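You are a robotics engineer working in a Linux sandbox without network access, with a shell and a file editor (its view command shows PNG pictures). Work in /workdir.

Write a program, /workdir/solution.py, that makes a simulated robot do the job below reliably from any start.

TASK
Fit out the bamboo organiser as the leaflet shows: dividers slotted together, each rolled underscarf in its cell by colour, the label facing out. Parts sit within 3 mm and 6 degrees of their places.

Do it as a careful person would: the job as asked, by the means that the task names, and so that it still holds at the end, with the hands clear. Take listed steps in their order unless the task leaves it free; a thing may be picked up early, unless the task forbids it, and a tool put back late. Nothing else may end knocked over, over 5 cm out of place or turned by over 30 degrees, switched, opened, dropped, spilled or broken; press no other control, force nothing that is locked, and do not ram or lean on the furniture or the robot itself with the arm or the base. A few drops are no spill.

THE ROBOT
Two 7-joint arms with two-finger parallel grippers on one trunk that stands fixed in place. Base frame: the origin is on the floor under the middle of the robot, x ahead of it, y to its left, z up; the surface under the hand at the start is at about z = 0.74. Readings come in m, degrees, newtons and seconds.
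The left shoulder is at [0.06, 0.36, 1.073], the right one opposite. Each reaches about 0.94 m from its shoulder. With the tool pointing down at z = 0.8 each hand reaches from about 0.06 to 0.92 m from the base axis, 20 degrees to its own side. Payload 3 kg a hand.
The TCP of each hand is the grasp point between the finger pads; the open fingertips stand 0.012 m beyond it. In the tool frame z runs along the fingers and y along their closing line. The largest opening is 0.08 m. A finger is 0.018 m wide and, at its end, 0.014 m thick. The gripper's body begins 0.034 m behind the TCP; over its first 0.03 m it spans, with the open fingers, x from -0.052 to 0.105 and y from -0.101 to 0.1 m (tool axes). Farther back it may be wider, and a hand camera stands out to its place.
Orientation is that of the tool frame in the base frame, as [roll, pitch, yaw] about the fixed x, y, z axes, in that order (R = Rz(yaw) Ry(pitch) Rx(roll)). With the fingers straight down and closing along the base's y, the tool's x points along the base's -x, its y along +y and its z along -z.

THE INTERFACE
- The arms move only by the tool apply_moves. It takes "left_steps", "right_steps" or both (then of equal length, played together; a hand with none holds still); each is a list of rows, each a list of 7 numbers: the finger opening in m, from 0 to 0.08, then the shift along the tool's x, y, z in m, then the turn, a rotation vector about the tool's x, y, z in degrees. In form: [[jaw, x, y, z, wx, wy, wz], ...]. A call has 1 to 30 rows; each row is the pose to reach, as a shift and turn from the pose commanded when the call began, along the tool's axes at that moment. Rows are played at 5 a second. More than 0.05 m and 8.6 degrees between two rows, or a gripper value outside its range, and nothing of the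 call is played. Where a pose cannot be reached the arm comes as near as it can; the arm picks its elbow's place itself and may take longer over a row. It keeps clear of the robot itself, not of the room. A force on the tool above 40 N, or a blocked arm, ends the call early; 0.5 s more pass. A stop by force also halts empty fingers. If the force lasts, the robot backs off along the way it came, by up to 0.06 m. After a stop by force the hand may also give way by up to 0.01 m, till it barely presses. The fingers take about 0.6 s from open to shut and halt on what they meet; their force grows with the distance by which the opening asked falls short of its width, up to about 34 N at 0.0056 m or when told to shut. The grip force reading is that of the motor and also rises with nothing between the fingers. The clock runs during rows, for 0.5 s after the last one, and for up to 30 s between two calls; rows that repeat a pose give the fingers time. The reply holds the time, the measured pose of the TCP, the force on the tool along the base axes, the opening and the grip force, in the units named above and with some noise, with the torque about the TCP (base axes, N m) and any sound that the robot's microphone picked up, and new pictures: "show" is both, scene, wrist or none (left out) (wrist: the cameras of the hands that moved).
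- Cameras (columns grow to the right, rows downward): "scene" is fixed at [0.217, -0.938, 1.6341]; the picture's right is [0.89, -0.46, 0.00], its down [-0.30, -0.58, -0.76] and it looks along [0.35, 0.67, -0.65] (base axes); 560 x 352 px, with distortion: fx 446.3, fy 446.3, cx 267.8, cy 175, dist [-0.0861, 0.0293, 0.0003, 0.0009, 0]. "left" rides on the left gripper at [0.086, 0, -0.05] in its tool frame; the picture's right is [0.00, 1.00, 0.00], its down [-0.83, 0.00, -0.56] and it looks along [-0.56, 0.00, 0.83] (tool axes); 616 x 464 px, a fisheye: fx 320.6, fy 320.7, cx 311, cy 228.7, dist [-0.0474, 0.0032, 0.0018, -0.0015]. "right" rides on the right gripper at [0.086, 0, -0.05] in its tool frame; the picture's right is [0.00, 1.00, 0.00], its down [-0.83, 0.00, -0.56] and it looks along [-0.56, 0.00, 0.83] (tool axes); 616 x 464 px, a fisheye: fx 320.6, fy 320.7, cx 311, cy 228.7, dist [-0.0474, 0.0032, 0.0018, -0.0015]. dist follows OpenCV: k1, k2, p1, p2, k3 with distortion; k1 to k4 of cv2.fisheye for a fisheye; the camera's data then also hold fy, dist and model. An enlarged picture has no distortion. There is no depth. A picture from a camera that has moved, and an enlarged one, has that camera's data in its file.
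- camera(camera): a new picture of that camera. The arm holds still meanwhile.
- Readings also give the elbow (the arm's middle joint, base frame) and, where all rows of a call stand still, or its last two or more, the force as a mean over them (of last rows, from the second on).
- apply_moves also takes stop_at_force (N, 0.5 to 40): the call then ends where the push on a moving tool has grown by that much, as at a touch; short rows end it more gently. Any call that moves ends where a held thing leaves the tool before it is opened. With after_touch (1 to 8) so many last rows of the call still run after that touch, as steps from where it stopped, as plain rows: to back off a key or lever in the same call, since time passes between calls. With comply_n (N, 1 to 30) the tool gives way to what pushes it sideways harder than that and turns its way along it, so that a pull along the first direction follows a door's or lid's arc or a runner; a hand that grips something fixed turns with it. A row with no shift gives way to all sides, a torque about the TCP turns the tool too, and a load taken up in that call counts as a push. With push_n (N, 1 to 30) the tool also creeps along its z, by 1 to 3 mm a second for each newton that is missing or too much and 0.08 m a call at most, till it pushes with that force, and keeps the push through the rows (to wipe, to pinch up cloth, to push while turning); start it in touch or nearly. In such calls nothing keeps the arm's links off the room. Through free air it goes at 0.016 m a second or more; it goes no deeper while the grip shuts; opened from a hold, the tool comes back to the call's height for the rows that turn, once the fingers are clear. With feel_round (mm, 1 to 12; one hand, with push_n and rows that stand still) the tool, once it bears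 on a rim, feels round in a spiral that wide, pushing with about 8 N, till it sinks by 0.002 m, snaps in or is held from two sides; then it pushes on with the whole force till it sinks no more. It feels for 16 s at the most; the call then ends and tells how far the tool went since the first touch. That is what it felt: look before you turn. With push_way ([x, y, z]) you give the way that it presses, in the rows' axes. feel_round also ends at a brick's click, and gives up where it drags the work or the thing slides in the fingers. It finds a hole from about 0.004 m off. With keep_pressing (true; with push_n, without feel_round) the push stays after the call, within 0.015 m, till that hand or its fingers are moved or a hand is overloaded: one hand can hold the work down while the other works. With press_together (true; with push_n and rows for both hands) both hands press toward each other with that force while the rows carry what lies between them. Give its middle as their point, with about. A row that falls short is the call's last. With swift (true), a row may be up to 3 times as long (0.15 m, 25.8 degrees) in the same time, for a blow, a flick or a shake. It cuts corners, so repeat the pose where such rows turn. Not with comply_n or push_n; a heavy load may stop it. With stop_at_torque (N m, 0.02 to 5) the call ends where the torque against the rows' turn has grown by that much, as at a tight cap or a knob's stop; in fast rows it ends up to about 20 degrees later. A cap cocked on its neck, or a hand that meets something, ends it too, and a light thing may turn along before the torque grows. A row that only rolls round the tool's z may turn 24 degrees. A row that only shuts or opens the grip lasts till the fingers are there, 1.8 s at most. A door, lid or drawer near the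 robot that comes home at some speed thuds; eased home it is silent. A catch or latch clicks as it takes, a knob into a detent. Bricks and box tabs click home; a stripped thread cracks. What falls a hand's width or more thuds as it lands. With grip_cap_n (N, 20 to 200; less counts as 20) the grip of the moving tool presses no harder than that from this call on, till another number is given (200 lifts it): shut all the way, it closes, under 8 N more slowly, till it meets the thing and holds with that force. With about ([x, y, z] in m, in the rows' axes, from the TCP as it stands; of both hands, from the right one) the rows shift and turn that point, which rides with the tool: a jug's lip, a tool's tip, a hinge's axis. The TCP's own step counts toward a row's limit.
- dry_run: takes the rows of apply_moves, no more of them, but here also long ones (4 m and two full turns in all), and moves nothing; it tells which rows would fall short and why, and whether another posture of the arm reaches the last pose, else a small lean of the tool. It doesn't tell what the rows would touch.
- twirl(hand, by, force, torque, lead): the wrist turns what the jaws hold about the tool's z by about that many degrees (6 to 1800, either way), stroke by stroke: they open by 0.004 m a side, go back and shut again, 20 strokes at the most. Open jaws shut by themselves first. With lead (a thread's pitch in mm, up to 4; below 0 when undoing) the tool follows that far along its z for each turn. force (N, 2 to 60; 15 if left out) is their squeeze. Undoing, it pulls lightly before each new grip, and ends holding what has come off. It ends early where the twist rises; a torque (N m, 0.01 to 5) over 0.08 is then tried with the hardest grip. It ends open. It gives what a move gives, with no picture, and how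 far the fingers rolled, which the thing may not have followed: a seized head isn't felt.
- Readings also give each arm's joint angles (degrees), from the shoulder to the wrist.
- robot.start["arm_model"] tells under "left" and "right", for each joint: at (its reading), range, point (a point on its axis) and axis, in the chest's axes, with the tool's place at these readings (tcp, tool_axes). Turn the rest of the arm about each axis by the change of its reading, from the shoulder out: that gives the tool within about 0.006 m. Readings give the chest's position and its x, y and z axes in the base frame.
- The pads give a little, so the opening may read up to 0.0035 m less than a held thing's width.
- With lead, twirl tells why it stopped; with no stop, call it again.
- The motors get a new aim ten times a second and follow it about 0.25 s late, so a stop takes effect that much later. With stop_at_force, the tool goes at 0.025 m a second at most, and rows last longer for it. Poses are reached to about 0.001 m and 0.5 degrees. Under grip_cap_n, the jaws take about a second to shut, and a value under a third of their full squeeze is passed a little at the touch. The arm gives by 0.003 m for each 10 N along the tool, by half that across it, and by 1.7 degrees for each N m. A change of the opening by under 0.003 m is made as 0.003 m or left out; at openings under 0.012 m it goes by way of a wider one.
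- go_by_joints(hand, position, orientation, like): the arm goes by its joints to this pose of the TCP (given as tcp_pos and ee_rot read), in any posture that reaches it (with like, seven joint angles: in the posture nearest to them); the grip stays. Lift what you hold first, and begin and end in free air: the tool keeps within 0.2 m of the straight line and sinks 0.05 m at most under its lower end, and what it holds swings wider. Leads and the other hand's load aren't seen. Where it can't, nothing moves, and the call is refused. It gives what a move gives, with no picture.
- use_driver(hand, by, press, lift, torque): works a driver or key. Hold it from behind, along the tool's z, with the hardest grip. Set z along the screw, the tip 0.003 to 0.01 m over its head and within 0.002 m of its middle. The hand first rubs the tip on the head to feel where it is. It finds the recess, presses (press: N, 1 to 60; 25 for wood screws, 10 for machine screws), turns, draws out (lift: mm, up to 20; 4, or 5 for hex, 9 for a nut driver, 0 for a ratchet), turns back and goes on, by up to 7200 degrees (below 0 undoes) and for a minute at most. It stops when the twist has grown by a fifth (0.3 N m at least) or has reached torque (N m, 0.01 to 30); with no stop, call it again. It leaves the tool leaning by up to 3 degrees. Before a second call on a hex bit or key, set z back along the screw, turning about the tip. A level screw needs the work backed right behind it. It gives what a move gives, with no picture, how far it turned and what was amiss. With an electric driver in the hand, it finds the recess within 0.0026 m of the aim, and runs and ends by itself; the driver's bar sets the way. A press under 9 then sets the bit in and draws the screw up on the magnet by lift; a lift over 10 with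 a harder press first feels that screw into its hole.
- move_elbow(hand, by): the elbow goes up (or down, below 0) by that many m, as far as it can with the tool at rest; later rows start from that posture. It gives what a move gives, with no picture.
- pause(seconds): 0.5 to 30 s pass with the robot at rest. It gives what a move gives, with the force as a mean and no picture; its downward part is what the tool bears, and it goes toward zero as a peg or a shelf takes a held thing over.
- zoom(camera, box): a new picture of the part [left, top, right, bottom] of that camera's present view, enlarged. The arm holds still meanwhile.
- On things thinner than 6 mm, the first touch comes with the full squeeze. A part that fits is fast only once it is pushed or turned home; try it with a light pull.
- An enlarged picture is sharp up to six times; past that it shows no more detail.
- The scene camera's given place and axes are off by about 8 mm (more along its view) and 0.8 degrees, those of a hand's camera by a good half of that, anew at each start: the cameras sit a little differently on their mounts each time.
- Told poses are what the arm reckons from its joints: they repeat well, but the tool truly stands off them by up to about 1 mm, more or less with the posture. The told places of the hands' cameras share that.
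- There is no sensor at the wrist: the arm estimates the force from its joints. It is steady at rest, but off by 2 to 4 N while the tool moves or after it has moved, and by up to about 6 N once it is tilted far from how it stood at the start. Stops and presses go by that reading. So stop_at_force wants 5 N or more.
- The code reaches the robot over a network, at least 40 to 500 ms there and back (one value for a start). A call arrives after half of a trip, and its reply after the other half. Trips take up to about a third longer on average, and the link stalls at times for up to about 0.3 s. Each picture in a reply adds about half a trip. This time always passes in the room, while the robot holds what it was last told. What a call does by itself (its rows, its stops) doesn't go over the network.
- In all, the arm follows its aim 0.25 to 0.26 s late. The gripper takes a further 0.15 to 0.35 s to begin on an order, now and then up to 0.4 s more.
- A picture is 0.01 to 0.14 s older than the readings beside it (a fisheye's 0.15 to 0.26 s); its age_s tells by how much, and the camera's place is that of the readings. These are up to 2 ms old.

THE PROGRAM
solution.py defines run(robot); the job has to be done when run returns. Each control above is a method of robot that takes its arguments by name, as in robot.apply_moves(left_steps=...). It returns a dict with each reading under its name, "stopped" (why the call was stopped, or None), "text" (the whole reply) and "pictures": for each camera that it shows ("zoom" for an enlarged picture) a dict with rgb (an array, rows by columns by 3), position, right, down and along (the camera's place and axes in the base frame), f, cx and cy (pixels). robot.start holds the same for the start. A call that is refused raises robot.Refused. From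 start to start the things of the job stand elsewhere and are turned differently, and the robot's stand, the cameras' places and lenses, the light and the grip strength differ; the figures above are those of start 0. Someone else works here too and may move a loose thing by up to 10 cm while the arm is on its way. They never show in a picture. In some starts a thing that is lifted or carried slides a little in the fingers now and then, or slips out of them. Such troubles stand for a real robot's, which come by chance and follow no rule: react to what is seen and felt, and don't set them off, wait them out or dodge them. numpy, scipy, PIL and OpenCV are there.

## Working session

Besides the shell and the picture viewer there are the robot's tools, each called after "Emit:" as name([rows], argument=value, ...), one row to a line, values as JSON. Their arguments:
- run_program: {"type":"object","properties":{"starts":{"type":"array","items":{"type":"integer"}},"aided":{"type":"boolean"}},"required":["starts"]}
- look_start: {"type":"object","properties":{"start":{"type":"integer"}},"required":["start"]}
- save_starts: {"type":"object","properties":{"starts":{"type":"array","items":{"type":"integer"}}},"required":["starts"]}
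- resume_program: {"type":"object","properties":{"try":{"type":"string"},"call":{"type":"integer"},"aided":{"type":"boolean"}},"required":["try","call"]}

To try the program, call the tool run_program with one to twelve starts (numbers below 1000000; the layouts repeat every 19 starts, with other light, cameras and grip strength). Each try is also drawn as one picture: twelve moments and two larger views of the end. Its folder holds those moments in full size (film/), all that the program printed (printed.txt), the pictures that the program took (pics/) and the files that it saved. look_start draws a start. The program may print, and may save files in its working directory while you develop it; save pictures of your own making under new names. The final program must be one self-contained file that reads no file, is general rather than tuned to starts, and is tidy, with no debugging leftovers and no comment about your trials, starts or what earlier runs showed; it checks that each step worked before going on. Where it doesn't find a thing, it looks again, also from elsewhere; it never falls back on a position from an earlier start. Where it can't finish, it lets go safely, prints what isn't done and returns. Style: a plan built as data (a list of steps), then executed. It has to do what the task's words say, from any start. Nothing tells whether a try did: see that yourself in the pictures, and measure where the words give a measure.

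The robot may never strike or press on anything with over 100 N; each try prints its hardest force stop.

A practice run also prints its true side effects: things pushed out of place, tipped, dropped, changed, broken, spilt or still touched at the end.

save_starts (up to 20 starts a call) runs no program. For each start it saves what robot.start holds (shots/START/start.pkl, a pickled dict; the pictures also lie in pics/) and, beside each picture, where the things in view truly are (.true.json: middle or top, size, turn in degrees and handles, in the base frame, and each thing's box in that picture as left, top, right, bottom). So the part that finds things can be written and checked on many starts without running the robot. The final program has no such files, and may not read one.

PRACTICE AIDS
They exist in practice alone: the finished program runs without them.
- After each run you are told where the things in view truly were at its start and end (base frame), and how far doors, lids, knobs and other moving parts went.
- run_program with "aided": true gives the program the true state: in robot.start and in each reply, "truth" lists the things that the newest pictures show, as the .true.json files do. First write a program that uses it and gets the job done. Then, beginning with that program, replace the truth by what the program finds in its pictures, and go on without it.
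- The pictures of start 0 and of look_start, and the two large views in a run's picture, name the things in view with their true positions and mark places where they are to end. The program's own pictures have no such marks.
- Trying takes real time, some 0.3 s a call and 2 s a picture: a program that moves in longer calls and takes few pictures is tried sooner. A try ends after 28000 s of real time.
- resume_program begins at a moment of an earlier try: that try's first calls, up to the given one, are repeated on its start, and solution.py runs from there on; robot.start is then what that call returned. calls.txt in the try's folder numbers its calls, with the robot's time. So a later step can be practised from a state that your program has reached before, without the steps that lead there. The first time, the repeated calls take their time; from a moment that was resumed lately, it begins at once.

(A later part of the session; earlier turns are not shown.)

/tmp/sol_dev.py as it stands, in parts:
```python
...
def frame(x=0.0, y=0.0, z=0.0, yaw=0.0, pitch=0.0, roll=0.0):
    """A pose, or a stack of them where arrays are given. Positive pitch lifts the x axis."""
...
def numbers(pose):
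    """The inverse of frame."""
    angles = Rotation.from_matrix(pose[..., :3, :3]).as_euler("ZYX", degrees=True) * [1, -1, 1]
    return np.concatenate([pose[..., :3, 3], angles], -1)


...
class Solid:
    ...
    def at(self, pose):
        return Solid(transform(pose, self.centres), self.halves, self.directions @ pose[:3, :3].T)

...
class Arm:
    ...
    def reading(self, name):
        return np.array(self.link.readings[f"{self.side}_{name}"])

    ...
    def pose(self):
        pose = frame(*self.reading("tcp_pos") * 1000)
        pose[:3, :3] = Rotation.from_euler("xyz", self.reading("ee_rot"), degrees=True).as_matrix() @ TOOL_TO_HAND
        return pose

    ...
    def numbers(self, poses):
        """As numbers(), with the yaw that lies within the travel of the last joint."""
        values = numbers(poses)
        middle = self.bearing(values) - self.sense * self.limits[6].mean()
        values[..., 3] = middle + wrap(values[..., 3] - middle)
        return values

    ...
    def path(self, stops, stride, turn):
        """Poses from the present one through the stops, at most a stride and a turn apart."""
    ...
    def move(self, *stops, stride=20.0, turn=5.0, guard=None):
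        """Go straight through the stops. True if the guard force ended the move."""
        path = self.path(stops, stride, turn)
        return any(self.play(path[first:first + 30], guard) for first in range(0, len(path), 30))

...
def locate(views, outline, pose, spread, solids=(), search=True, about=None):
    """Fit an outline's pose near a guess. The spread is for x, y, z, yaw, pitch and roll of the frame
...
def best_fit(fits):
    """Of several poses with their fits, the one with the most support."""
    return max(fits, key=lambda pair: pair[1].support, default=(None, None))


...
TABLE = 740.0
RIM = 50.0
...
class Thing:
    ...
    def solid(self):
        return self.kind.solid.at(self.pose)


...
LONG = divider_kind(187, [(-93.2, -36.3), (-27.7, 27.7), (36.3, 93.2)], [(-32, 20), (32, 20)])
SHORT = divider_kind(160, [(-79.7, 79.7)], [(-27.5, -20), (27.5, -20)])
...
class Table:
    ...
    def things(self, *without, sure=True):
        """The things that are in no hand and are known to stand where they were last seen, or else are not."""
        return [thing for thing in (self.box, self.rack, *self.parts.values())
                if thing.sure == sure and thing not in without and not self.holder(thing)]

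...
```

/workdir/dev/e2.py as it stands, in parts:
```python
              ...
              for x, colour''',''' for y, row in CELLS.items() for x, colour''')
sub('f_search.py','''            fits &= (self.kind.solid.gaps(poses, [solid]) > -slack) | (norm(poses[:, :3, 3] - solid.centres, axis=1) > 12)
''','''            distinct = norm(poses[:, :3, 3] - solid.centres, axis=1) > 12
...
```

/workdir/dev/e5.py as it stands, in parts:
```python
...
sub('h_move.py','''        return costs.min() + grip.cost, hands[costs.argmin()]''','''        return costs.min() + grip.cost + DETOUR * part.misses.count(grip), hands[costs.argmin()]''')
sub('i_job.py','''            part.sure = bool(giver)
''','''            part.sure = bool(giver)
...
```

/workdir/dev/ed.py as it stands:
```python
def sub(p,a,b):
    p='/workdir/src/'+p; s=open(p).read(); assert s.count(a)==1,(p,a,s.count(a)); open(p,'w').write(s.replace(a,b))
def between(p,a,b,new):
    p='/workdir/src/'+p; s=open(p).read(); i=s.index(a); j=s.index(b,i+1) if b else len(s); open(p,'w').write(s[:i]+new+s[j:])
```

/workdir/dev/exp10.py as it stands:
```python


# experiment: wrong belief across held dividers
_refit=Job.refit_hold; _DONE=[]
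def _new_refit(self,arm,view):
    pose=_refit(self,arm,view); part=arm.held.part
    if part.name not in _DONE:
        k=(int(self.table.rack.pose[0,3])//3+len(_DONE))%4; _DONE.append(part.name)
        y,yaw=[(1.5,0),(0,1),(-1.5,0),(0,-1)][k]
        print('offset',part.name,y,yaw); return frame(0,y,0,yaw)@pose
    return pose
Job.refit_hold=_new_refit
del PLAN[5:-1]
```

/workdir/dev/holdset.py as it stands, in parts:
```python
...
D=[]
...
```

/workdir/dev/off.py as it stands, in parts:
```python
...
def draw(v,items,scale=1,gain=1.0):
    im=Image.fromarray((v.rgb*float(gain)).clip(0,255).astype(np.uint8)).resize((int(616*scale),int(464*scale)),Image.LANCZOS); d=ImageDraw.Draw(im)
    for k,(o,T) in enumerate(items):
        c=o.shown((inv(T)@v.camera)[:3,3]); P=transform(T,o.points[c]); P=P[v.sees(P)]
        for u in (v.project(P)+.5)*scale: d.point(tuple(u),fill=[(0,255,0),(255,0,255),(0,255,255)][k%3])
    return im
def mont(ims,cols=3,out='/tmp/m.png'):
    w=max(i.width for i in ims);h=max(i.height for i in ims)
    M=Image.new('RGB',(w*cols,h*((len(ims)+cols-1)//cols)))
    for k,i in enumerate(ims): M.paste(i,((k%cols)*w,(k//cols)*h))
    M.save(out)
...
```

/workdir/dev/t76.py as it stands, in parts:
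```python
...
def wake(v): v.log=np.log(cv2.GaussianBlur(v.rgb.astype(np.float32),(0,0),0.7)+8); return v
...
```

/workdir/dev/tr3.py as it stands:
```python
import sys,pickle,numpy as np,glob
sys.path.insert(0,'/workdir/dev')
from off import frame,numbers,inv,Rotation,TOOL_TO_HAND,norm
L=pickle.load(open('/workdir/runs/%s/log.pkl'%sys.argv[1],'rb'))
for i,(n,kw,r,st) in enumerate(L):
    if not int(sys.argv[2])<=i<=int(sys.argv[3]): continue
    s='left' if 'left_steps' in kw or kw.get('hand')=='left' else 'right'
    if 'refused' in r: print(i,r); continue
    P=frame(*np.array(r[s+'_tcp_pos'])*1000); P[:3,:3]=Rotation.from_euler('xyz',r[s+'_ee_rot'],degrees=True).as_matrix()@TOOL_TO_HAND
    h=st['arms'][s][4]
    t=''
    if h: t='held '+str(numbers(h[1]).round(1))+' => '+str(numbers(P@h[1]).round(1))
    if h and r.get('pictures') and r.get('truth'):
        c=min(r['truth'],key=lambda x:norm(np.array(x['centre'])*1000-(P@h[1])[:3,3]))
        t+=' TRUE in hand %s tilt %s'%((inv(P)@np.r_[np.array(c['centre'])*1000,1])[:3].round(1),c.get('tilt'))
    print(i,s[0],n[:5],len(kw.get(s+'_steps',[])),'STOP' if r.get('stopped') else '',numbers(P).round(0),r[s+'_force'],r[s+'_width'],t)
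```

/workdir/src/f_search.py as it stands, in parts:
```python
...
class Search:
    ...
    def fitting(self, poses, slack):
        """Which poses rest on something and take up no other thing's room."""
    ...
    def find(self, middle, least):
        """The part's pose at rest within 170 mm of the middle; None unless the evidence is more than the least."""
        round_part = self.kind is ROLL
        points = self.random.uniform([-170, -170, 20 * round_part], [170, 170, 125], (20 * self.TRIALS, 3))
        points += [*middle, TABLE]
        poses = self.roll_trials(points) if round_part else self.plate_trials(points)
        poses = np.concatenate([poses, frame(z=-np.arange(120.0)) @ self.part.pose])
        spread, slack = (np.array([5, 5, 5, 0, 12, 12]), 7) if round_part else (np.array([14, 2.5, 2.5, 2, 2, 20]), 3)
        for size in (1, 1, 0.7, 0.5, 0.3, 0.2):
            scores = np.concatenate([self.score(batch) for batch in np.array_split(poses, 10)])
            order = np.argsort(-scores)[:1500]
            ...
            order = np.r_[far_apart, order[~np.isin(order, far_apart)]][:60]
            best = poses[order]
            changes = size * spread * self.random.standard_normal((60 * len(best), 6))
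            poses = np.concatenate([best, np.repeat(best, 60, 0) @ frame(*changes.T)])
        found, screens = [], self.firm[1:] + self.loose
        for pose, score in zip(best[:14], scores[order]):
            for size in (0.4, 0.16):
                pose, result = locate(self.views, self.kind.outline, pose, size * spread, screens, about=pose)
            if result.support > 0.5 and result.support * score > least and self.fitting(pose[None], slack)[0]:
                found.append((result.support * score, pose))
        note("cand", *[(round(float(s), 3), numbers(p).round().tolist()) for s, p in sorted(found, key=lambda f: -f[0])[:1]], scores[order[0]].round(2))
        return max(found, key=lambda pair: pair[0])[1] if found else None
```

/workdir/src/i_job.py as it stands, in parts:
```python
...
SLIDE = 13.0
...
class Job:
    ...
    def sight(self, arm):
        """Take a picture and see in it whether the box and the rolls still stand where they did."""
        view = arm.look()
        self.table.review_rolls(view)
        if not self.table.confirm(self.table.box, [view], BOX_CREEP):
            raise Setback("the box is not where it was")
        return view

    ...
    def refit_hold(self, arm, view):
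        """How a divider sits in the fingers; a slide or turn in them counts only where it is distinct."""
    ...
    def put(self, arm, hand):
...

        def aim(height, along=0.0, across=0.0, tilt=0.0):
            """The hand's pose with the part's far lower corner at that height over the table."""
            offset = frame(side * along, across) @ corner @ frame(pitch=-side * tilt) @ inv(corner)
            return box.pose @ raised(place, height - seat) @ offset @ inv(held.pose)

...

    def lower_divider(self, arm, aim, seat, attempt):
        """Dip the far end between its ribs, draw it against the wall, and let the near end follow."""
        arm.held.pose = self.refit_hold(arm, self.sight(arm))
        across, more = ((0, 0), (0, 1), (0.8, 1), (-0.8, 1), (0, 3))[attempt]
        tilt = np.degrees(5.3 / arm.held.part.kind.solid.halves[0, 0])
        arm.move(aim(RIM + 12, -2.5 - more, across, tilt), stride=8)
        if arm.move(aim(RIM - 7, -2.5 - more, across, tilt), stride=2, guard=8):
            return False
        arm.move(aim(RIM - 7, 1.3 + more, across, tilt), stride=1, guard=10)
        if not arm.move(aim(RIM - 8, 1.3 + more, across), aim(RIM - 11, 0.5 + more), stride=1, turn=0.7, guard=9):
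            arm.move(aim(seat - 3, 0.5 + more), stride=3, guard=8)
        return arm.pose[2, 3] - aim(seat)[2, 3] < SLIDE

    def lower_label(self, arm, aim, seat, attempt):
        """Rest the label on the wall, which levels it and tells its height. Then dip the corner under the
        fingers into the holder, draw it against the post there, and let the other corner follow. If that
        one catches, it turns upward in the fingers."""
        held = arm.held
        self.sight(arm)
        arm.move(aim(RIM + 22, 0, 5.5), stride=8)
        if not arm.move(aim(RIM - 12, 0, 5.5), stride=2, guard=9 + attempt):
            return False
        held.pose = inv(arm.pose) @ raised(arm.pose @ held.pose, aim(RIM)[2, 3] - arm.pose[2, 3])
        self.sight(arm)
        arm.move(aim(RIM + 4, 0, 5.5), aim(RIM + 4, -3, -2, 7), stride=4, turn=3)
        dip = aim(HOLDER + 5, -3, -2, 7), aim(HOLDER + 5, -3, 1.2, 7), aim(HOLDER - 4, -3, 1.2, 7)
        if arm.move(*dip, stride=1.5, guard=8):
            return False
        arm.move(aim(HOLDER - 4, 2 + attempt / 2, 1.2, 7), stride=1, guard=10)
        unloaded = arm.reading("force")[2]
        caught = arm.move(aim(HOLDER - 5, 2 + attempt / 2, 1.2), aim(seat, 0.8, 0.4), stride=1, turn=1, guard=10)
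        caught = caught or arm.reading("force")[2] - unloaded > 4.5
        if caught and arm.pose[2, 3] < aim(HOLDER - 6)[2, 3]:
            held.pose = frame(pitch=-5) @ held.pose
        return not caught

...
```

```bash
cd /workdir/dev; python - <<'E'
from ed import *
F='f_search.py'
sub(F,'''            if result.support > 0.5 and result.support * score > least and self.fitting(pose[None], slack)[0]:
                found.append((result.support * score, pose))
''','''            evidence = result.support * score * np.interp(pose[2, 3] - TABLE, (25, 60), (1.25, 1))
            if result.support > 0.5 and evidence > least and self.fitting(pose[None], slack)[0]:
                found.append((evidence, pose))
''')
sub(F,'''"""The part's pose at rest within 170 mm of the middle; None unless the evidence is more than the least."""''',
 '''"""The part's pose at rest within 170 mm of the middle; None unless the evidence is more than the least.
        It is likelier to rest low down than to perch on other things."""''')
J='i_job.py'
sub(J,'''        def aim(height, along=0.0, across=0.0, tilt=0.0):
            """The hand's pose with the part's far lower corner at that height over the table."""
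            offset = frame(side * along, across) @ corner @ frame(pitch=-side * tilt) @ inv(corner)
''','''        def aim(height, along=0.0, across=0.0, tilt=0.0, sway=0.0):
            """The hand's pose with the part's far lower corner at that height over the table."""
            offset = frame(side * along, across) @ corner @ frame(yaw=sway, pitch=-side * tilt) @ inv(corner)
''')
between(J,'''    def lower_divider(''','''    def lower_label(''','''    def lower_divider(self, arm, aim, seat, attempt):
        """Dip the far end between its ribs, draw it against the wall, and sway the near end down between its own.
        If that one catches, pushing on would wedge the divider in the box."""
        arm.held.pose = self.refit_hold(arm, self.sight(arm))
        across, more = ((0, 0), (0, 1), (0.8, 1), (-0.8, 1), (0, 3))[attempt]
        tilt = np.degrees(5.3 / arm.held.part.kind.solid.halves[0, 0])
        arm.move(aim(RIM + 12, -2.5 - more, across, tilt), stride=8)
        if arm.move(aim(RIM - 7, -2.5 - more, across, tilt), stride=2, guard=8):
            return False
        arm.move(aim(RIM - 7, 1.3 + more, across, tilt), stride=1, guard=10)
        unloaded = arm.reading("force")[2]
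        sways = (aim(RIM - 7, 1.3 + more, across, tilt * (1 - i / 9), 0.5 * (-1) ** i) for i in range(2, 8))
        level = aim(RIM - 8, 1.3 + more, across), aim(RIM - 11, 0.5 + more)
        if arm.move(*sways, *level, stride=1, turn=0.7, guard=12) or arm.reading("force")[2] - unloaded > 3.5:
            return False
        arm.move(aim(seat - 3, 0.5 + more), stride=3, guard=8)
        return arm.pose[2, 3] - aim(seat)[2, 3] < SLIDE

''')
E
cat ed.py; sed -n '/def lower_divider/,/def lower_label/p' ../src/i_job.py; cd ..; ./build.sh dev dev/exp10.py
```

```text
def sub(p,a,b):
    p='/workdir/src/'+p; s=open(p).read(); assert s.count(a)==1,(p,a,s.count(a)); open(p,'w').write(s.replace(a,b))
def between(p,a,b,new):
    p='/workdir/src/'+p; s=open(p).read(); i=s.index(a); j=s.index(b,i+1) if b else len(s); open(p,'w').write(s[:i]+new+s[j:])
    def lower_divider(self, arm, aim, seat, attempt):
        """Dip the far end between its ribs, draw it against the wall, and sway the near end down between its own.
        If that one catches, pushing on would wedge the divider in the box."""
        arm.held.pose = self.refit_hold(arm, self.sight(arm))
        across, more = ((0, 0), (0, 1), (0.8, 1), (-0.8, 1), (0, 3))[attempt]
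        tilt = np.degrees(5.3 / arm.held.part.kind.solid.halves[0, 0])
        arm.move(aim(RIM + 12, -2.5 - more, across, tilt), stride=8)
        if arm.move(aim(RIM - 7, -2.5 - more, across, tilt), stride=2, guard=8):
            return False
        arm.move(aim(RIM - 7, 1.3 + more, across, tilt), stride=1, guard=10)
        unloaded = arm.reading("force")[2]
        sways = (aim(RIM - 7, 1.3 + more, across, tilt * (1 - i / 9), 0.5 * (-1) ** i) for i in range(2, 8))
        level = aim(RIM - 8, 1.3 + more, across), aim(RIM - 11, 0.5 + more)
        if arm.move(*sways, *level, stride=1, turn=0.7, guard=12) or arm.reading("force")[2] - unloaded > 3.5:
            return False
        arm.move(aim(seat - 3, 0.5 + more), stride=3, guard=8)
        return arm.pose[2, 3] - aim(seat)[2, 3] < SLIDE

    def lower_label(self, arm, aim, seat, attempt):
1814 solution.py
```

Emit:
run_program(starts=[140,142,144,146,156,149], aided=true)

```text
start 140: the program ran to its end; ended at 220 s after 101 calls; force stops 0; side effects: none; picture: runs/056_start140/film.png
truly, at the start (base frame, m): bamboo organiser middle [0.613, 0.15, 0.765], turned 81.0 degrees; long divider middle [0.503, 0.502, 0.765], turned -8.0 degrees; short divider middle [0.492, 0.426, 0.765], turned -8.0 degrees; long divider middle [0.498, 0.464, 0.765], turned -8.0 degrees; short divider middle [0.487, 0.389, 0.765], turned -8.0 degrees; label card middle [0.482, 0.351, 0.768], turned -8.0 degrees; rolled underscarf middle [0.584, -0.163, 0.774], turned 72.0 degrees; rolled underscarf middle [0.722, -0.26, 0.774], turned 3.0 degrees; rolled underscarf middle [0.44, -0.004, 0.774], turned -169.0 degrees; rolled underscarf middle [0.786, -0.036, 0.774], turned -118.0 degrees;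 rolled underscarf middle [0.505, -0.22, 0.774], turned -113.0 degrees; rolled underscarf middle [0.631, -0.069, 0.774], turned 176.0 degrees; rolled underscarf middle [0.462, -0.127, 0.774], turned -90.0 degrees; rolled underscarf middle [0.604, -0.276, 0.774], turned 176.0 degrees; rolled underscarf middle [0.769, -0.149, 0.774], turned -136.0 degrees; divider rack middle [0.492, 0.426, 0.748], turned -98.0 degrees
truly, at the end (base frame, m): bamboo organiser middle [0.613, 0.147, 0.765], turned 80.0 degrees; long divider middle [0.638, 0.143, 0.768], turned -100.0 degrees; short divider middle [0.605, 0.115, 0.768], turned -10.0 degrees; long divider middle [0.583, 0.152, 0.768], turned -100.0 degrees; short divider middle [0.616, 0.179, 0.768], turned -9.0 degrees; label card middle [0.482, 0.352, 0.768], turned -8.0 degrees; rolled underscarf middle [0.584, -0.163, 0.774], turned 72.0 degrees; rolled underscarf middle [0.722, -0.26, 0.774], turned 3.0 degrees; rolled underscarf middle [0.44, -0.004, 0.774], turned -169.0 degrees; rolled underscarf middle [0.786, -0.036, 0.774], turned -118.0 degrees; rolled underscarf middle [0.505, -0.22, 0.774], turned -113.0 degrees; rolled underscarf middle [0.631, -0.069, 0.774], turned 176.0 degrees; rolled underscarf middle [0.462, -0.127, 0.774], turned -90.0 degrees; rolled underscarf middle [0.604, -0.276, 0.774], turned 176.0 degrees; rolled underscarf middle [0.769, -0.149, 0.774], turned -136.0 degrees; short arm middle [0.524, -0.359, 0.754], turned 0.0 degrees
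#37 offset second long divider 1.5 0
#54 offset first long divider 0 1
#72 offset second short divider -1.5 0
#89 offset first short divider 0 -1
#101 All parts are seen to sit in their places.
#101 cpu 14 real 137

start 142: the program ran to its end; ended at 556 s after 208 calls; force stops 0; side effects: none; picture: runs/056_start142/film.png
truly, at the start (base frame, m): bamboo organiser middle [0.632, 0.032, 0.765], turned -101.0 degrees; long divider middle [0.646, 0.328, 0.765], turned -26.0 degrees; short divider middle [0.613, 0.26, 0.765], turned -26.0 degrees; long divider middle [0.63, 0.294, 0.765], turned -26.0 degrees; short divider middle [0.597, 0.226, 0.765], turned -26.0 degrees; label card middle [0.58, 0.191, 0.768], turned -26.0 degrees; rolled underscarf middle [0.716, -0.231, 0.774], turned -10.0 degrees; rolled underscarf middle [0.905, -0.236, 0.774], turned 125.0 degrees; rolled underscarf middle [0.579, -0.141, 0.774], turned -167.0 degrees; rolled underscarf middle [0.751, -0.147, 0.774], turned -56.0 degrees; rolled underscarf middle [0.553, -0.349, 0.774], turned -26.0 degrees; rolled underscarf middle [0.654, -0.152, 0.774], turned -26.0 degrees; rolled underscarf middle [0.464, -0.109, 0.774], turned -147.0 degrees; rolled underscarf middle [0.591, -0.237, 0.774], turned -95.0 degrees; rolled underscarf middle [0.816, -0.233, 0.774], turned 47.0 degrees; divider rack middle [0.613, 0.26, 0.748], turned -116.0 degrees
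truly, at the end (base frame, m): bamboo organiser middle [0.636, 0.032, 0.765], turned -102.0 degrees; long divider middle [0.612, 0.037, 0.768], turned -102.0 degrees; short divider middle [0.645, 0.063, 0.768], turned -12.0 degrees; long divider middle [0.665, 0.026, 0.768], turned 78.0 degrees; short divider middle [0.632, 0.0, 0.768], turned -12.0 degrees; label card middle [0.58, 0.192, 0.768], turned -26.0 degrees; rolled underscarf middle [0.716, -0.231, 0.774], turned -10.0 degrees; rolled underscarf middle [0.905, -0.236, 0.774], turned 125.0 degrees; rolled underscarf middle [0.579, -0.141, 0.774], turned -167.0 degrees; rolled underscarf middle [0.751, -0.147, 0.774], turned -56.0 degrees; rolled underscarf middle [0.553, -0.349, 0.774], turned -26.0 degrees; rolled underscarf middle [0.654, -0.152, 0.774], turned -26.0 degrees; rolled underscarf middle [0.464, -0.109, 0.774], turned -147.0 degrees; rolled underscarf middle [0.591, -0.237, 0.774], turned -95.0 degrees; rolled underscarf middle [0.816, -0.233, 0.774], turned 47.0 degrees
#38 fit the second long divider: the second long divider is no longer between the fingers
#95 offset second long divider 1.5 0
#113 offset first long divider 0 1
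#130 offset second short divider -1.5 0
#147 offset first short divider 0 -1
#153 fit the first short divider: the first short divider does not go in
#208 All parts are seen to sit in their places.
#208 cpu 62 real 303

start 144: the program ran to its end; ended at 238 s after 103 calls; force stops 0; side effects: none; picture: runs/056_start144/film.png
truly, at the start (base frame, m): bamboo organiser middle [0.554, 0.056, 0.765], turned 108.0 degrees; long divider middle [0.578, 0.401, 0.765], turned 19.0 degrees; short divider middle [0.602, 0.329, 0.765], turned 19.0 degrees; long divider middle [0.59, 0.365, 0.765], turned 19.0 degrees; short divider middle [0.615, 0.293, 0.765], turned 19.0 degrees; label card middle [0.627, 0.257, 0.768], turned 19.0 degrees; rolled underscarf middle [0.618, -0.218, 0.774], turned 88.0 degrees; rolled underscarf middle [0.855, -0.203, 0.774], turned -110.0 degrees; rolled underscarf middle [0.506, -0.122, 0.774], turned -169.0 degrees; rolled underscarf middle [0.705, -0.134, 0.774], turned -33.0 degrees; rolled underscarf middle [0.498, -0.315, 0.774], turned 49.0 degrees; rolled underscarf middle [0.608, -0.13, 0.774], turned -8.0 degrees; rolled underscarf middle [0.46, -0.212, 0.774], turned 18.0 degrees; rolled underscarf middle [0.69, -0.359, 0.774], turned -116.0 degrees; rolled underscarf middle [0.708, -0.26, 0.774], turned 13.0 degrees; divider rack middle [0.602, 0.329, 0.748], turned -71.0 degrees
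truly, at the end (base frame, m): bamboo organiser middle [0.555, 0.055, 0.765], turned 108.0 degrees; long divider middle [0.578, 0.063, 0.768], turned -72.0 degrees; short divider middle [0.562, 0.023, 0.768], turned 18.0 degrees; long divider middle [0.526, 0.046, 0.768], turned -72.0 degrees; short divider middle [0.542, 0.085, 0.768], turned 18.0 degrees; label card middle [0.627, 0.257, 0.768], turned 19.0 degrees; rolled underscarf middle [0.618, -0.218, 0.774], turned 88.0 degrees; rolled underscarf middle [0.855, -0.203, 0.774], turned -110.0 degrees; rolled underscarf middle [0.506, -0.122, 0.774], turned -169.0 degrees; rolled underscarf middle [0.705, -0.134, 0.774], turned -33.0 degrees; rolled underscarf middle [0.498, -0.315, 0.774], turned 49.0 degrees; rolled underscarf middle [0.608, -0.13, 0.774], turned -8.0 degrees; rolled underscarf middle [0.46, -0.212, 0.774], turned 18.0 degrees; rolled underscarf middle [0.69, -0.359, 0.774], turned -116.0 degrees; rolled underscarf middle [0.708, -0.26, 0.774], turned 13.0 degrees; short arm middle [0.524, -0.415, 0.754], turned 0.0 degrees
#41 offset second long divider 1.5 0
#58 offset first long divider 0 1
#75 offset second short divider -1.5 0
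#92 offset first short divider 0 -1
#103 All parts are seen to sit in their places.
#103 cpu 14 real 138

start 146: the program ran to its end; ended at 391 s after 154 calls; force stops 0; side effects: none; picture: runs/056_start146/film.png
truly, at the start (base frame, m): bamboo organiser middle [0.672, 0.064, 0.765], turned 82.0 degrees; long divider middle [0.745, 0.406, 0.765], turned 17.0 degrees; short divider middle [0.767, 0.333, 0.765], turned 17.0 degrees; long divider middle [0.756, 0.37, 0.765], turned 17.0 degrees; short divider middle [0.778, 0.297, 0.765], turned 17.0 degrees; label card middle [0.789, 0.26, 0.768], turned 17.0 degrees; rolled underscarf middle [0.709, -0.188, 0.774], turned 80.0 degrees; rolled underscarf middle [0.796, -0.316, 0.774], turned 36.0 degrees; rolled underscarf middle [0.493, -0.16, 0.774], turned -65.0 degrees; rolled underscarf middle [0.714, -0.118, 0.774], turned -9.0 degrees; rolled underscarf middle [0.593, -0.323, 0.774], turned -21.0 degrees; rolled underscarf middle [0.6, -0.139, 0.774], turned 101.0 degrees; rolled underscarf middle [0.618, -0.216, 0.774], turned 20.0 degrees; rolled underscarf middle [0.711, -0.334, 0.774], turned 62.0 degrees; rolled underscarf middle [0.783, -0.193, 0.774], turned 64.0 degrees; short arm middle [0.574, -0.415, 0.754], turned 0.0 degrees
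truly, at the end (base frame, m): bamboo organiser middle [0.672, 0.056, 0.765], turned 81.0 degrees; long divider middle [0.697, 0.052, 0.768], turned -99.0 degrees; short divider middle [0.665, 0.025, 0.768], turned -9.0 degrees; long divider middle [0.643, 0.061, 0.768], turned -99.0 degrees; short divider middle [0.675, 0.088, 0.768], turned -10.0 degrees; label card middle [0.789, 0.26, 0.768], turned 17.0 degrees; rolled underscarf middle [0.709, -0.188, 0.774], turned 80.0 degrees; rolled underscarf middle [0.796, -0.316, 0.774], turned 36.0 degrees; rolled underscarf middle [0.493, -0.16, 0.774], turned -65.0 degrees; rolled underscarf middle [0.714, -0.118, 0.774], turned -9.0 degrees; rolled underscarf middle [0.593, -0.323, 0.774], turned -21.0 degrees; rolled underscarf middle [0.6, -0.139, 0.774], turned 101.0 degrees; rolled underscarf middle [0.618, -0.216, 0.774], turned 20.0 degrees; rolled underscarf middle [0.711, -0.334, 0.774], turned 62.0 degrees; rolled underscarf middle [0.783, -0.193, 0.774], turned 64.0 degrees
#38 offset second long divider 0 -1
#55 offset first long divider 1.5 0
#60 fit the first long divider: the first long divider does not go in
#126 offset second short divider 0 1
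#143 offset first short divider -1.5 0
#154 All parts are seen to sit in their places.
#154 cpu 27 real 224

start 156: the program ran to its end; ended at 221 s after 100 calls; force stops 0; side effects: none; picture: runs/056_start156/film.png
truly, at the start (base frame, m): bamboo organiser middle [0.707, 0.126, 0.765], turned -76.0 degrees; long divider middle [0.661, 0.429, 0.765], turned -22.0 degrees; short divider middle [0.632, 0.359, 0.765], turned -22.0 degrees; long divider middle [0.647, 0.394, 0.765], turned -22.0 degrees; short divider middle [0.618, 0.324, 0.765], turned -22.0 degrees; label card middle [0.603, 0.289, 0.768], turned -22.0 degrees; rolled underscarf middle [0.631, -0.13, 0.774], turned -92.0 degrees; rolled underscarf middle [0.825, -0.272, 0.774], turned 155.0 degrees; rolled underscarf middle [0.466, -0.021, 0.774], turned 97.0 degrees; rolled underscarf middle [0.787, -0.064, 0.774], turned -155.0 degrees; rolled underscarf middle [0.638, -0.295, 0.774], turned -114.0 degrees; rolled underscarf middle [0.63, -0.045, 0.774], turned -132.0 degrees; rolled underscarf middle [0.5, -0.141, 0.774], turned 128.0 degrees; rolled underscarf middle [0.722, -0.252, 0.774], turned 85.0 degrees; rolled underscarf middle [0.78, -0.137, 0.774], turned 91.0 degrees; divider rack middle [0.632, 0.359, 0.748], turned -112.0 degrees
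truly, at the end (base frame, m): bamboo organiser middle [0.712, 0.122, 0.765], turned -76.0 degrees; long divider middle [0.687, 0.116, 0.768], turned -76.0 degrees; short divider middle [0.706, 0.154, 0.768], turned 13.0 degrees; long divider middle [0.741, 0.129, 0.768], turned -76.0 degrees; short divider middle [0.721, 0.091, 0.768], turned 14.0 degrees; label card middle [0.603, 0.288, 0.768], turned -22.0 degrees; rolled underscarf middle [0.631, -0.13, 0.774], turned -92.0 degrees; rolled underscarf middle [0.825, -0.272, 0.774], turned 155.0 degrees; rolled underscarf middle [0.466, -0.021, 0.774], turned 97.0 degrees; rolled underscarf middle [0.787, -0.064, 0.774], turned -155.0 degrees; rolled underscarf middle [0.638, -0.295, 0.774], turned -114.0 degrees; rolled underscarf middle [0.63, -0.045, 0.774], turned -132.0 degrees; rolled underscarf middle [0.5, -0.141, 0.774], turned 128.0 degrees; rolled underscarf middle [0.722, -0.252, 0.774], turned 85.0 degrees; rolled underscarf middle [0.78, -0.137, 0.774], turned 91.0 degrees
#38 offset second long divider -1.5 0
#55 offset first long divider 0 -1
#72 offset second short divider 1.5 0
#89 offset first short divider 0 1
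#100 All parts are seen to sit in their places.
#100 cpu 14 real 139

start 149: the program ran to its end; ended at 610 s after 231 calls; force stops 0; side effects: none; picture: runs/056_start149/film.png
truly, at the start (base frame, m): bamboo organiser middle [0.686, 0.165, 0.765], turned 25.0 degrees; long divider middle [0.727, 0.513, 0.765], turned -18.0 degrees; short divider middle [0.704, 0.44, 0.765], turned -18.0 degrees; long divider middle [0.716, 0.477, 0.765], turned -18.0 degrees; short divider middle [0.692, 0.404, 0.765], turned -18.0 degrees; label card middle [0.681, 0.368, 0.768], turned -18.0 degrees; rolled underscarf middle [0.771, -0.114, 0.774], turned 76.0 degrees; rolled underscarf middle [0.851, -0.227, 0.774], turned 129.0 degrees; rolled underscarf middle [0.623, -0.054, 0.774], turned -71.0 degrees; rolled underscarf middle [0.855, -0.06, 0.774], turned 142.0 degrees; rolled underscarf middle [0.575, -0.226, 0.774], turned -152.0 degrees; rolled underscarf middle [0.864, 0.046, 0.774], turned 92.0 degrees; rolled underscarf middle [0.496, -0.031, 0.774], turned -126.0 degrees; rolled underscarf middle [0.684, -0.135, 0.774], turned 108.0 degrees; rolled underscarf middle [0.756, -0.033, 0.774], turned -94.0 degrees; short arm middle [0.624, -0.315, 0.754], turned 0.0 degrees
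truly, at the end (base frame, m): bamboo organiser middle [0.696, 0.164, 0.765], turned 23.0 degrees; long divider middle [0.706, 0.142, 0.768], turned 23.0 degrees; short divider middle [0.666, 0.154, 0.768], turned -67.0 degrees; long divider middle [0.684, 0.192, 0.768], turned 23.0 degrees; short divider middle [0.724, 0.18, 0.768], turned -67.0 degrees; label card middle [0.681, 0.368, 0.768], turned -18.0 degrees; rolled underscarf middle [0.771, -0.114, 0.774], turned 76.0 degrees; rolled underscarf middle [0.851, -0.227, 0.774], turned 129.0 degrees; rolled underscarf middle [0.623, -0.054, 0.774], turned -71.0 degrees; rolled underscarf middle [0.855, -0.06, 0.774], turned 142.0 degrees; rolled underscarf middle [0.575, -0.226, 0.774], turned -152.0 degrees; rolled underscarf middle [0.864, 0.046, 0.774], turned 92.0 degrees; rolled underscarf middle [0.496, -0.031, 0.774], turned -126.0 degrees; rolled underscarf middle [0.684, -0.135, 0.774], turned 108.0 degrees; rolled underscarf middle [0.756, -0.033, 0.774], turned -94.0 degrees
#39 offset second long divider -1.5 0
#44 fit the second long divider: the second long divider does not go in
#99 offset first long divider 0 -1
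#104 fit the first long divider: the first long divider does not go in
#160 offset second short divider 1.5 0
#165 fit the second short divider: the second short divider does not go in
#220 offset first short divider 0 1
#231 All parts are seen to sit in their places.
#231 cpu 50 real 328
```

```bash
cd /workdir/dev; python lev.py 056; python tr3.py 056_start149 39 44 | cut -c1-190;  python tr3.py 056_start149 99 104| cut -c1-190; python tr3.py 056_start149 160 165| cut -c1-190; python tr3.py 056_start146 55 60| cut -c1-190; python tr3.py 056_start142 147 153| cut -c1-190
```

```text
39 l apply 1  [673. 192. 868.  25.   0.  -1.] [-2.0, 0.3, 0.4] 0.0032 held [  0.4   0.  -15.5   0.1  -0.1   0.1] => [673.4 191.6 852.3  25.3   0.1  -0.4] TRUE in hand [  0.2   0.6 -17.8] til
40 l apply 4  [672. 194. 842.  25.  -5.   0.] [-1.8, -0.7, 0.6] 0.0032 held [  0.9  -1.9 -14.2  -0.2   2.    0.1] => [672.  192.1 827.7  25.   -3.    0.2]
41 l apply 10  [671. 193. 822.  25.  -5.  -0.] [-1.5, 0.3, -0.9] 0.0032 held [  0.9  -1.9 -14.2  -0.2   2.    0.1] => [671.3 191.5 807.8  25.   -3.4  -0.1]
42 l apply 5  [675. 194. 823.  25.  -5.   0.] [-3.5, -1.5, 0.0] 0.0032 held [  0.9  -1.9 -14.2  -0.2   2.    0.1] => [675.1 192.4 809.   25.2  -3.3   0.1]
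43 l apply 19  [673. 195. 815.  26.  -2.  -0.] [1.0, 0.2, 3.6] 0.0035 held [  0.9  -1.9 -14.2  -0.2   2.    0.1] => [674.6 193.6 800.8  25.3  -0.3  -0.2]
44 l apply 9  [672. 194. 865.  25.  -2.  -0.] [-0.9, -1.0, 0.4] 0.0032 held [  0.9  -1.9 -14.2  -0.2   2.    0.1] => [673.1 192.8 850.5  25.2   0.1   0. ]
99 l apply 1  [701. 146. 868.  25.  -0.   0.] [-1.9, -0.5, -0.2] 0.0032 held [ -0.    0.  -15.6  -0.3   0.3  -0.1] => [701.  145.7 852.6  24.2  -0.1  -0.1] TRUE in hand [ -0.8   0.6 -18.2] t
100 l apply 4  [701. 145. 843.  25.  -3.   0.] [-0.5, -1.1, -0.6] 0.0032 held [ -0.1  -0.4 -15.6  -1.1   0.3  -0.1] => [700.3 144.6 827.2  24.1  -3.1   0. ]
101 l apply 10  [700. 146. 824.  26.  -4.   0.] [-0.6, -0.9, -0.4] 0.0032 held [ -0.1  -0.4 -15.6  -1.1   0.3  -0.1] => [699.3 145.  808.7  24.6  -3.2   0.1]
102 l apply 5  [704. 147. 825.  25.  -4.   0.] [-4.0, -0.7, 0.3] 0.0032 held [ -0.1  -0.4 -15.6  -1.1   0.3  -0.1] => [702.9 146.3 809.3  24.2  -3.4   0.1]
103 l apply 20  [704. 148. 817.  25.  -1.  -0.] [0.3, 0.7, 4.5] 0.0035 held [ -0.1  -0.4 -15.6  -1.1   0.3  -0.1] => [703.5 147.  801.6  24.4  -0.3  -0.3]
104 l apply 9  [702. 147. 865.  25.  -0.  -0.] [-0.9, 0.2, -0.3] 0.0032 held [ -0.1  -0.4 -15.6  -1.1   0.3  -0.1] => [702.3 146.3 849.3  24.3   0.   -0.3]
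160 l apply 1  [722. 186. 868. -65.   0.   0.] [-1.0, -1.5, -0.5] 0.0032 held [  0.2   0.  -15.5   0.1  -0.2  -0.2] => [722.5 185.5 852.  -65.2  -0.   -0.2] TRUE in hand [ -0.1   0.7 -15.5] 
161 l apply 4  [722. 184. 843. -65.  -4.   0.] [-1.2, 0.3, 0.5] 0.0032 held [  0.2   1.4 -15.5   0.   -0.2  -0.2] => [722.8 185.2 827.5 -65.2  -3.8   0.1]
162 l apply 10  [721. 186. 824. -65.  -3.   0.] [-0.6, 1.4, 0.8] 0.0032 held [  0.2   1.4 -15.5   0.   -0.2  -0.2] => [722.3 186.8 808.7 -65.2  -3.7   0.1]
163 l apply 5  [722. 182. 824. -65.  -4.   0.] [-2.6, 4.6, 0.3] 0.0035 held [  0.2   1.4 -15.5   0.   -0.2  -0.2] => [723.5 183.4 808.4 -65.2  -3.8   0.1]
164 l apply 25  [722. 181. 818. -65.  -0.   0.] [-0.8, -2.5, 5.4] 0.0032 held [  0.2   1.4 -15.5   0.   -0.2  -0.2] => [723.7 181.1 802.3 -65.2  -0.5  -0.2]
165 l apply 9  [721. 183. 865. -65.   0.  -0.] [-1.0, -0.3, -0.8] 0.0032 held [  0.2   1.4 -15.5   0.   -0.2  -0.2] => [722.6 183.3 849.3 -65.2  -0.1  -0.3]
55 l apply 1  [696.  58. 866. -97.  -0.  -0.] [0.0, 3.8, 0.0] 0.0034 held [ -0.6   0.  -14.7   0.1   0.1   0.2] => [696.3  59.  850.9 -97.4  -0.    0. ] TRUE in hand [ -0.7   0.7 -14.6] tilt
56 l apply 3  [694.  59. 843. -98.  -3.  -0.] [-0.8, 3.3, 0.5] 0.0034 held [ -0.6   1.4 -14.7  -0.    0.1   0.2] => [695.8  60.2 828.4 -97.9  -3.1   0.1]
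57 l apply 10  [694.  58. 822. -97.  -4.   0.] [2.5, -0.2, 1.5] 0.0034 held [ -0.6   1.4 -14.7  -0.    0.1   0.2] => [695.8  59.8 807.9 -97.2  -3.4   0.3]
58 l apply 4  [694.  56. 823. -98.  -4.  -0.] [1.7, 3.4, 1.2] 0.0034 held [ -0.6   1.4 -14.7  -0.    0.1   0.2] => [696.   57.3 808.5 -97.7  -3.5  -0.3]
59 l apply 20  [693.  54. 817. -98.  -1.   0.] [-1.9, -0.6, 5.0] 0.0034 held [ -0.6   1.4 -14.7  -0.    0.1   0.2] => [694.9  54.9 802.  -97.9  -0.5   0.2]
60 l apply 9  [694.  56. 865. -98.   0.  -0.] [0.3, 2.1, -1.7] 0.0034 held [ -0.6   1.4 -14.7  -0.    0.1   0.2] => [695.   56.5 849.9 -97.9   0.2   0.1]
147 l apply 1  [643.  62. 866. -12.  -0.  -0.] [-1.5, -0.6, -0.7] 0.0036 held [ -0.1   0.  -14.3  -0.    0.2   0.2] => [643.3  62.  851.6 -11.7  -0.    0.1] TRUE in hand [ -0.3  -0.1 -14.9] 
148 l apply 2  [645.  64. 858. -10.  -4.  -0.] [-2.0, 0.2, 2.0] 0.0036 held [ -0.1  -1.3 -29.9  -0.9   0.2   0.2] => [642.6  62.8 827.7 -11.3  -3.6  -0.2]
149 l apply 10  [645.  64. 838. -10.  -4.  -0.] [-1.2, -0.7, 1.6] 0.0036 held [ -0.1  -1.3 -29.9  -0.9   0.2   0.2] => [642.8  63.1 808.2 -11.3  -4.1  -0.1]
150 l apply 4  [650.  62. 839. -11.  -4.   0.] [-1.5, -1.4, 1.1] 0.0036 held [ -0.1  -1.3 -29.9  -0.9   0.2   0.2] => [647.6  61.3 808.8 -11.6  -3.5   0.1]
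151 l apply 25  [644.  64. 829. -11.  -1.  -0.] [1.0, -1.2, 2.2] 0.0036 held [ -0.1  -1.3 -29.9  -0.9   0.2   0.2] => [643.4  63.  799.2 -11.5  -0.4  -0. ]
152 l apply 12 STOP [645.  63. 821. -11.  -0.   0.] [-1.5, 0.0, 0.4] 0.0036 held [ -0.1  -1.3 -29.9  -0.9   0.2   0.2] => [644.3  62.  791.4 -11.6   0.2   0.3]
153 l apply 11  [645.  64. 882. -11.  -0.   0.] [-0.9, 0.5, -1.0] 0.0036 held [ -0.1  -1.3 -29.9  -0.9   0.2   0.2] => [644.7  62.9 852.5 -11.5   0.1   0.4]
```

```bash
cd /workdir/dev; cat holdset.py | head -40; cat t88.py | head -40; cat > /tmp/t4.py <<'E'
import sys; sys.path.insert(0,'/workdir/dev')
from off import *
import sol_dev
job,v=at('/workdir/runs/056_start142',147); arm=v.arm
_l=sol_dev.locate
def loc(*a,**k):
    p,r=_l(*a,**k); print('   ',numbers(inv(v.hand)@p).round(1),round(r.support,2),r.count); return p,r
sol_dev.locate=loc
p=job.refit_hold(arm,v)
mont([draw(v,[],1.5,150/np.percentile(v.rgb,95)).crop((250,150,680,696)),draw(v,[(SHORT.outline,v.hand@arm.held.pose)],1.5,150/np.percentile(v.rgb,95)).crop((250,150,680,696)),draw(v,[(SHORT.outline,v.hand@p)],1.5,150/np.percentile(v.rgb,95)).crop((250,150,680,696))])
E
python /tmp/t4.py
```

```text
# dataset of in-hand divider views: (tag, view, kind name, believed, true pose, pitch doubt)
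from off import *
import f156
def word(n): return 'long' if 'long' in n else 'short divider'
def slim(v):
    a=f156.FA(v.arm.side,v.hand,v.arm.width); a.mount=v.arm.mount; v.arm=a; v.log=None; v.truth=None; v.masked=None; return v
D=[]
def truth(v,name,P):
    c=[t for t in v.truth if word(name) in t['name']]
    if not c: return None,None
    t=min(c,key=lambda t:norm(np.array(t['centre'])*1000-P[:3,3]))
    return inv(v.hand)@frame(*np.array(t['centre'])*1000,numbers(P)[3]),t['tilt']
for f in sorted(glob.glob('/workdir/runs/051_start*')):
    for i,name,base,true in pickle.load(open(f+'/holds.pkl','rb')):
        job,v=at(f,i); T,tilt=truth(v,name,v.hand@true)
        D.append((f'x{f[-3:]}/{i}',slim(v),word(name),base,T,tilt))
for f in sorted(glob.glob('/workdir/runs/04[0158]_start*')):
    L=pickle.load(open(f+'/log.pkl','rb')); prev=None
    for i,e in enumerate(L):
        r,st=e[2],e[3]
        if not st or not r.get('truth'): continue
        for s,a in st['arms'].items():
            h=a[4]
            if h and 'divider' in h[0] and s in r.get('pictures',{}) and prev!=h[0] and h[2]==4 and h[1][2,2]>0.8:
                prev=h[0]; job,v=at(f,i); T,tilt=truth(v,h[0],v.hand@h[1])
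                if T is not None: D.append((f'r{f[-3:]}/{i}',slim(v),word(h[0]),h[1],T,tilt))
for n in('050_left','054_left','065_left'): D.append(('f'+n[:3],slim(f156.view(n,3.1)),'long',frame(15.5,0,-15),frame(9.7,0,-36.5,0,-26),2))
pickle.dump(D,open('/tmp/holdset.pkl','wb')); print(len(D))
import pickle,glob,sys
from off import *
for f in sorted(glob.glob('/workdir/runs/%s_*'%sys.argv[1])):
    L=pickle.load(open(f+'/log.pkl','rb')); out=[]
    for i,(n,kw,r,st) in enumerate(L[:-1]):
        if not i or not r.get('pictures') or not r.get('truth'): continue
        s='left' if 'left_steps' in kw else 'right'; h=L[i+1][3]['arms'][s][4]; B=L[i+1][3]['things']['box'][0]
        if not h or 'divider' not in h[0] or norm(np.array(r[s+'_tcp_pos'][:2])*1000-B[:2,3])>70 or r[s+'_tcp_pos'][2]>0.89: continue
        P=frame(*np.array(r[s+'_tcp_pos'])*1000); P[:3,:3]=Rotation.from_euler('xyz',r[s+'_ee_rot'],degrees=True).as_matrix()@TOOL_TO_HAND
        c=min(r['truth'],key=lambda x:norm(np.array(x['centre'])*1000-(P@h[1])[:3,3]))
        b=[t for t in r['truth'] if 'bamboo' in t['name']][0]
        e=(inv(P)@np.r_[np.array(c['centre'])*1000,1])[:3]-h[1][:3,3]; eb=P[:3,:3].T@(tpose(b)-B)[:3,3]
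        if abs(e[0])<3.5: out.append('%d%s %.1f/%.1f'%(i,s[0],e[0],eb[0]))
    print(f[-12:],' | '.join(out))
    [ -0.1   0.6 -14.3  -0.1   0.2   0.2] 0.62 114
    [ -0.1  -0.1 -16.9   0.1   0.2   0.2] 0.74 119
    [ -0.1  -0.3 -17.8   0.1   0.2   0.2] 0.7 112
    [ -0.1  -0.3 -20.3  -0.2   0.2   0.2] 0.58 114
    [ -0.1  -0.4 -22.4  -0.    0.2   0.2] 0.61 111
    [ -0.1  -0.6 -24.4  -0.    0.2   0.2] 0.72 112
    [ -0.1  -0.9 -26.4   0.    0.2   0.2] 0.7 113
    [ -0.1  -1.1 -28.2   0.    0.2   0.2] 0.72 114
    [ -0.1  -1.2 -29.9   0.1   0.2   0.2] 0.78 114
    [ -0.2   0.4 -13.7  -0.   -0.   -0.7] 0.86 110
    [ -0.2   0.5 -13.1  -0.   -0.1  -0.9] 0.89 113
    [ -0.1   0.5 -14.3   0.    0.2   0.2] 0.56 114
    [  0.5  -1.2 -29.5   0.2   1.3   0.3] 0.75 114
    [ -0.2  -1.2 -29.6   0.1   0.3   0.3] 0.7 114
    [ -0.1  -1.3 -29.9   0.1   0.2   0.2] 0.78 114
```

View /tmp/m.png

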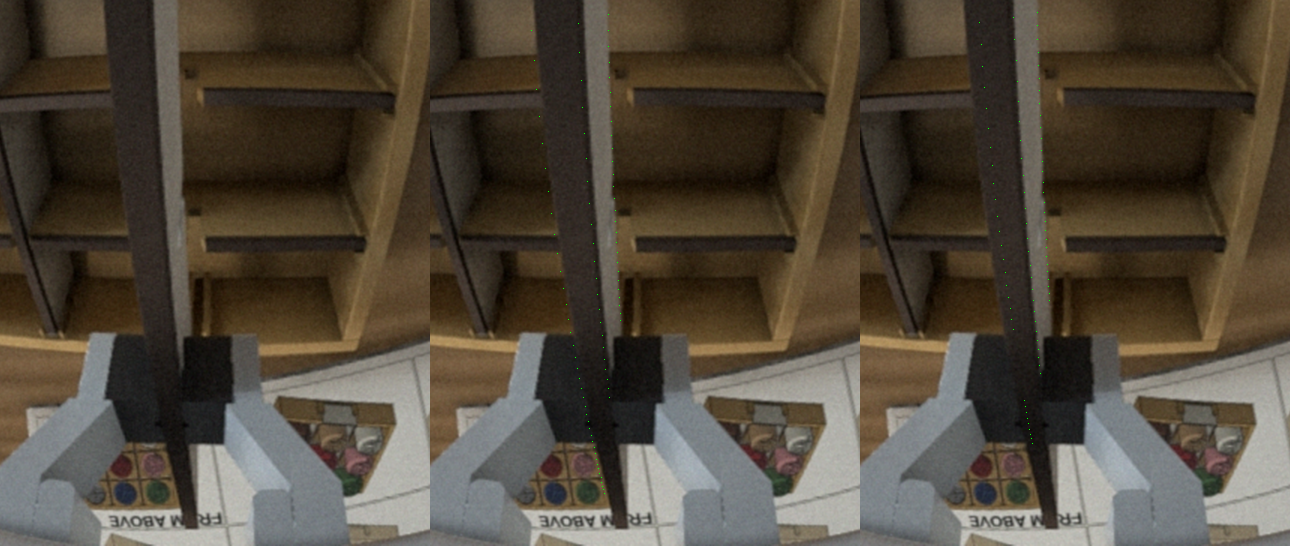

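```bash
cd /workdir/dev; grep -l holdset.pkl *.py; cat $(grep -l "holdset.pkl" t8*.py t7*.py | head -1); ls -la /tmp/holdset.pkl
```

```text
holdset.py
t76.py
from off import *
import f156
D=pickle.load(open('/tmp/holdset.pkl','rb'))
def wake(v): v.log=np.log(cv2.GaussianBlur(v.rgb.astype(np.float32),(0,0),0.7)+8); return v
if __name__=='__main__':
  for tag,v,kn,base,T,tilt in D:
    if tag[0]=='r' and tilt<2 and norm((T-base)[:3,3])<3 and hash(tag)%5: continue
    wake(v); K=LONG if kn=='long' else SHORT; t0=time.time()
    p,st=locate([v],K.outline,v.hand@base,(0,1,0,0.5,0,0),about=v.hand)
    t1=time.time()-t0
    q,tr=locate([v],K.outline,v.hand@T,(1,1,1,0.5,1+tilt,0.3),about=v.hand)
    print(tag,kn[0],'base',numbers(base)[[0,2,4]].round(0),'true',numbers(T)[[0,2,4]].round(1),tilt,'steady %.2f/%d'%(st.support,st.count),'from truth %.2f/%d'%(tr.support,tr.count),numbers(inv(v.hand)@q)[[0,2,4]].round(1),'err',tr.error[[0,2,4]].round(1),'%.2fs'%t1)
    v.log=None
-rw-r--r-- 1 agent agent 156340962 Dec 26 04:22 /tmp/holdset.pkl
```

```bash
cd /workdir/dev; sed -i "s#'/workdir/runs/04\[0158\]_start\*')#'/workdir/runs/04[0158]_start*')+glob.glob('/workdir/runs/05[2-6]_start*')#; s#f'r{f\[-3:\]}/{i}'#f'r{f[14:17]}_{f[-3:]}/{i}'#" holdset.py && python holdset.py; cat > t90.py <<'E'
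from t76 import *
from multiprocessing import Pool
def old(v,K,base):
    def fitted(pose,*spreads):
        for spread in spreads: pose,result=locate([v],K.outline,pose,spread,about=v.hand)
        return pose,result
    def refitted(start):
        pose, result = fitted(start, (0.3, 1, 3, 0.7, 5, 0.5), (0.3, 0.5, 2, 0.4, 2, 0.3))
        change = numbers(inv(v.hand) @ pose @ inv(start) @ v.hand)
        return (pose,result),(fitted(start, (0, 1, 0, 0.5, 0, 0)) if abs(change[4]) < 2 and abs(change[2]) < 3 else (pose, result))
    guesses = v.hand @ frame(z=range(0, -17, -2)) @ base
    steady, *slides = (fitted(guess, (0, 1, 1, 0.5, 0, 0)) for guess in guesses)
    slid = best_fit(slides)
    starts = [guesses[0], slid[0]] if slid[1].support > steady[1].support + 0.1 else guesses[:1]
    R=list(map(refitted,starts))
    pose,result=best_fit([r[1] for r in R]); A=inv(v.hand)@pose if result.support>0.45 else base
    pose,result=best_fit([r[0] for r in R]); F=inv(v.hand)@pose
    change=numbers(inv(v.hand)@pose@inv(base))
    if abs(change[4])<2: pose,_=fitted(v.hand@frame(z=change[2]*(abs(change[2])>3))@base,(0,1,0,0.5,0,0))
    return A,(inv(v.hand)@pose if result.support>0.45 else base),F
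def one(k):
    tag,v,kn,base,T,tilt=D[k]; wake(v); K=LONG if kn=='long' else SHORT
    out=old(v,K,base); v.log=None
    return tag,kn,numbers(base),numbers(T),tilt,[numbers(o) for o in out]
if __name__=='__main__':
    with Pool(2) as p: R=p.map(one,range(len(D)))
    pickle.dump(R,open('/tmp/t90.pkl','wb'))
    for j,n in enumerate(('old','new','free')):
        bad=[r[0] for r in R if abs(r[5][j][2]-r[3][2])>3.5]
        e=np.array([r[5][j][:3]-r[3][:3] for r in R if r[0][0]=='r']); print(n,len(bad),'of',len(R),bad,'med abs',np.median(abs(e),0),'y',e[:,1].mean(),e[:,1].std())
E
export OMP_NUM_THREADS=1 OPENBLAS_NUM_THREADS=1; time python t90.py
```

```text
271
old 26 of 271 ['x145/73', 'x145/428', 'x145/430', 'x145/779', 'x145/784', 'x145/808', 'x145/810', 'x149/114', 'x149/159', 'x149/161', 'x149/172', 'x152/72', 'x152/879', 'x156/70', 'r040_115/57', 'r041_116/55', 'r041_119/38', 'r052_141/206', 'r052_156/38', 'r053_156/38', 'r055_142/40', 'r056_142/147', 'r056_149/39', 'f050', 'f054', 'f065'] med abs [0.67 0.4  0.3 ] y 0.028637619905174747 0.5536579411782959
new 24 of 271 ['x145/73', 'x145/428', 'x145/430', 'x145/779', 'x145/784', 'x145/808', 'x145/810', 'x149/159', 'x149/161', 'x149/172', 'x152/72', 'x152/879', 'r040_115/57', 'r041_116/55', 'r041_119/38', 'r052_156/38', 'r053_141/38', 'r053_156/38', 'r054_143/171', 'r055_142/40', 'r056_149/39', 'f050', 'f054', 'f065'] med abs [0.67 0.4  0.3 ] y 0.0489803804218783 0.5558580628822251
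free 22 of 271 ['x145/73', 'x145/428', 'x145/430', 'x145/779', 'x145/784', 'x145/808', 'x145/810', 'x149/159', 'x149/161', 'x149/172', 'x152/72', 'x152/879', 'r040_115/57', 'r041_116/55', 'r041_119/38', 'r052_156/38', 'r053_141/38', 'r053_156/38', 'r056_149/39', 'f050', 'f054', 'f065'] med abs [0.63 0.44 0.74] y 0.03149290282318992 0.5603432729495669
real	0m47.814s
user	1m30.659s
sys	0m1.385s
```

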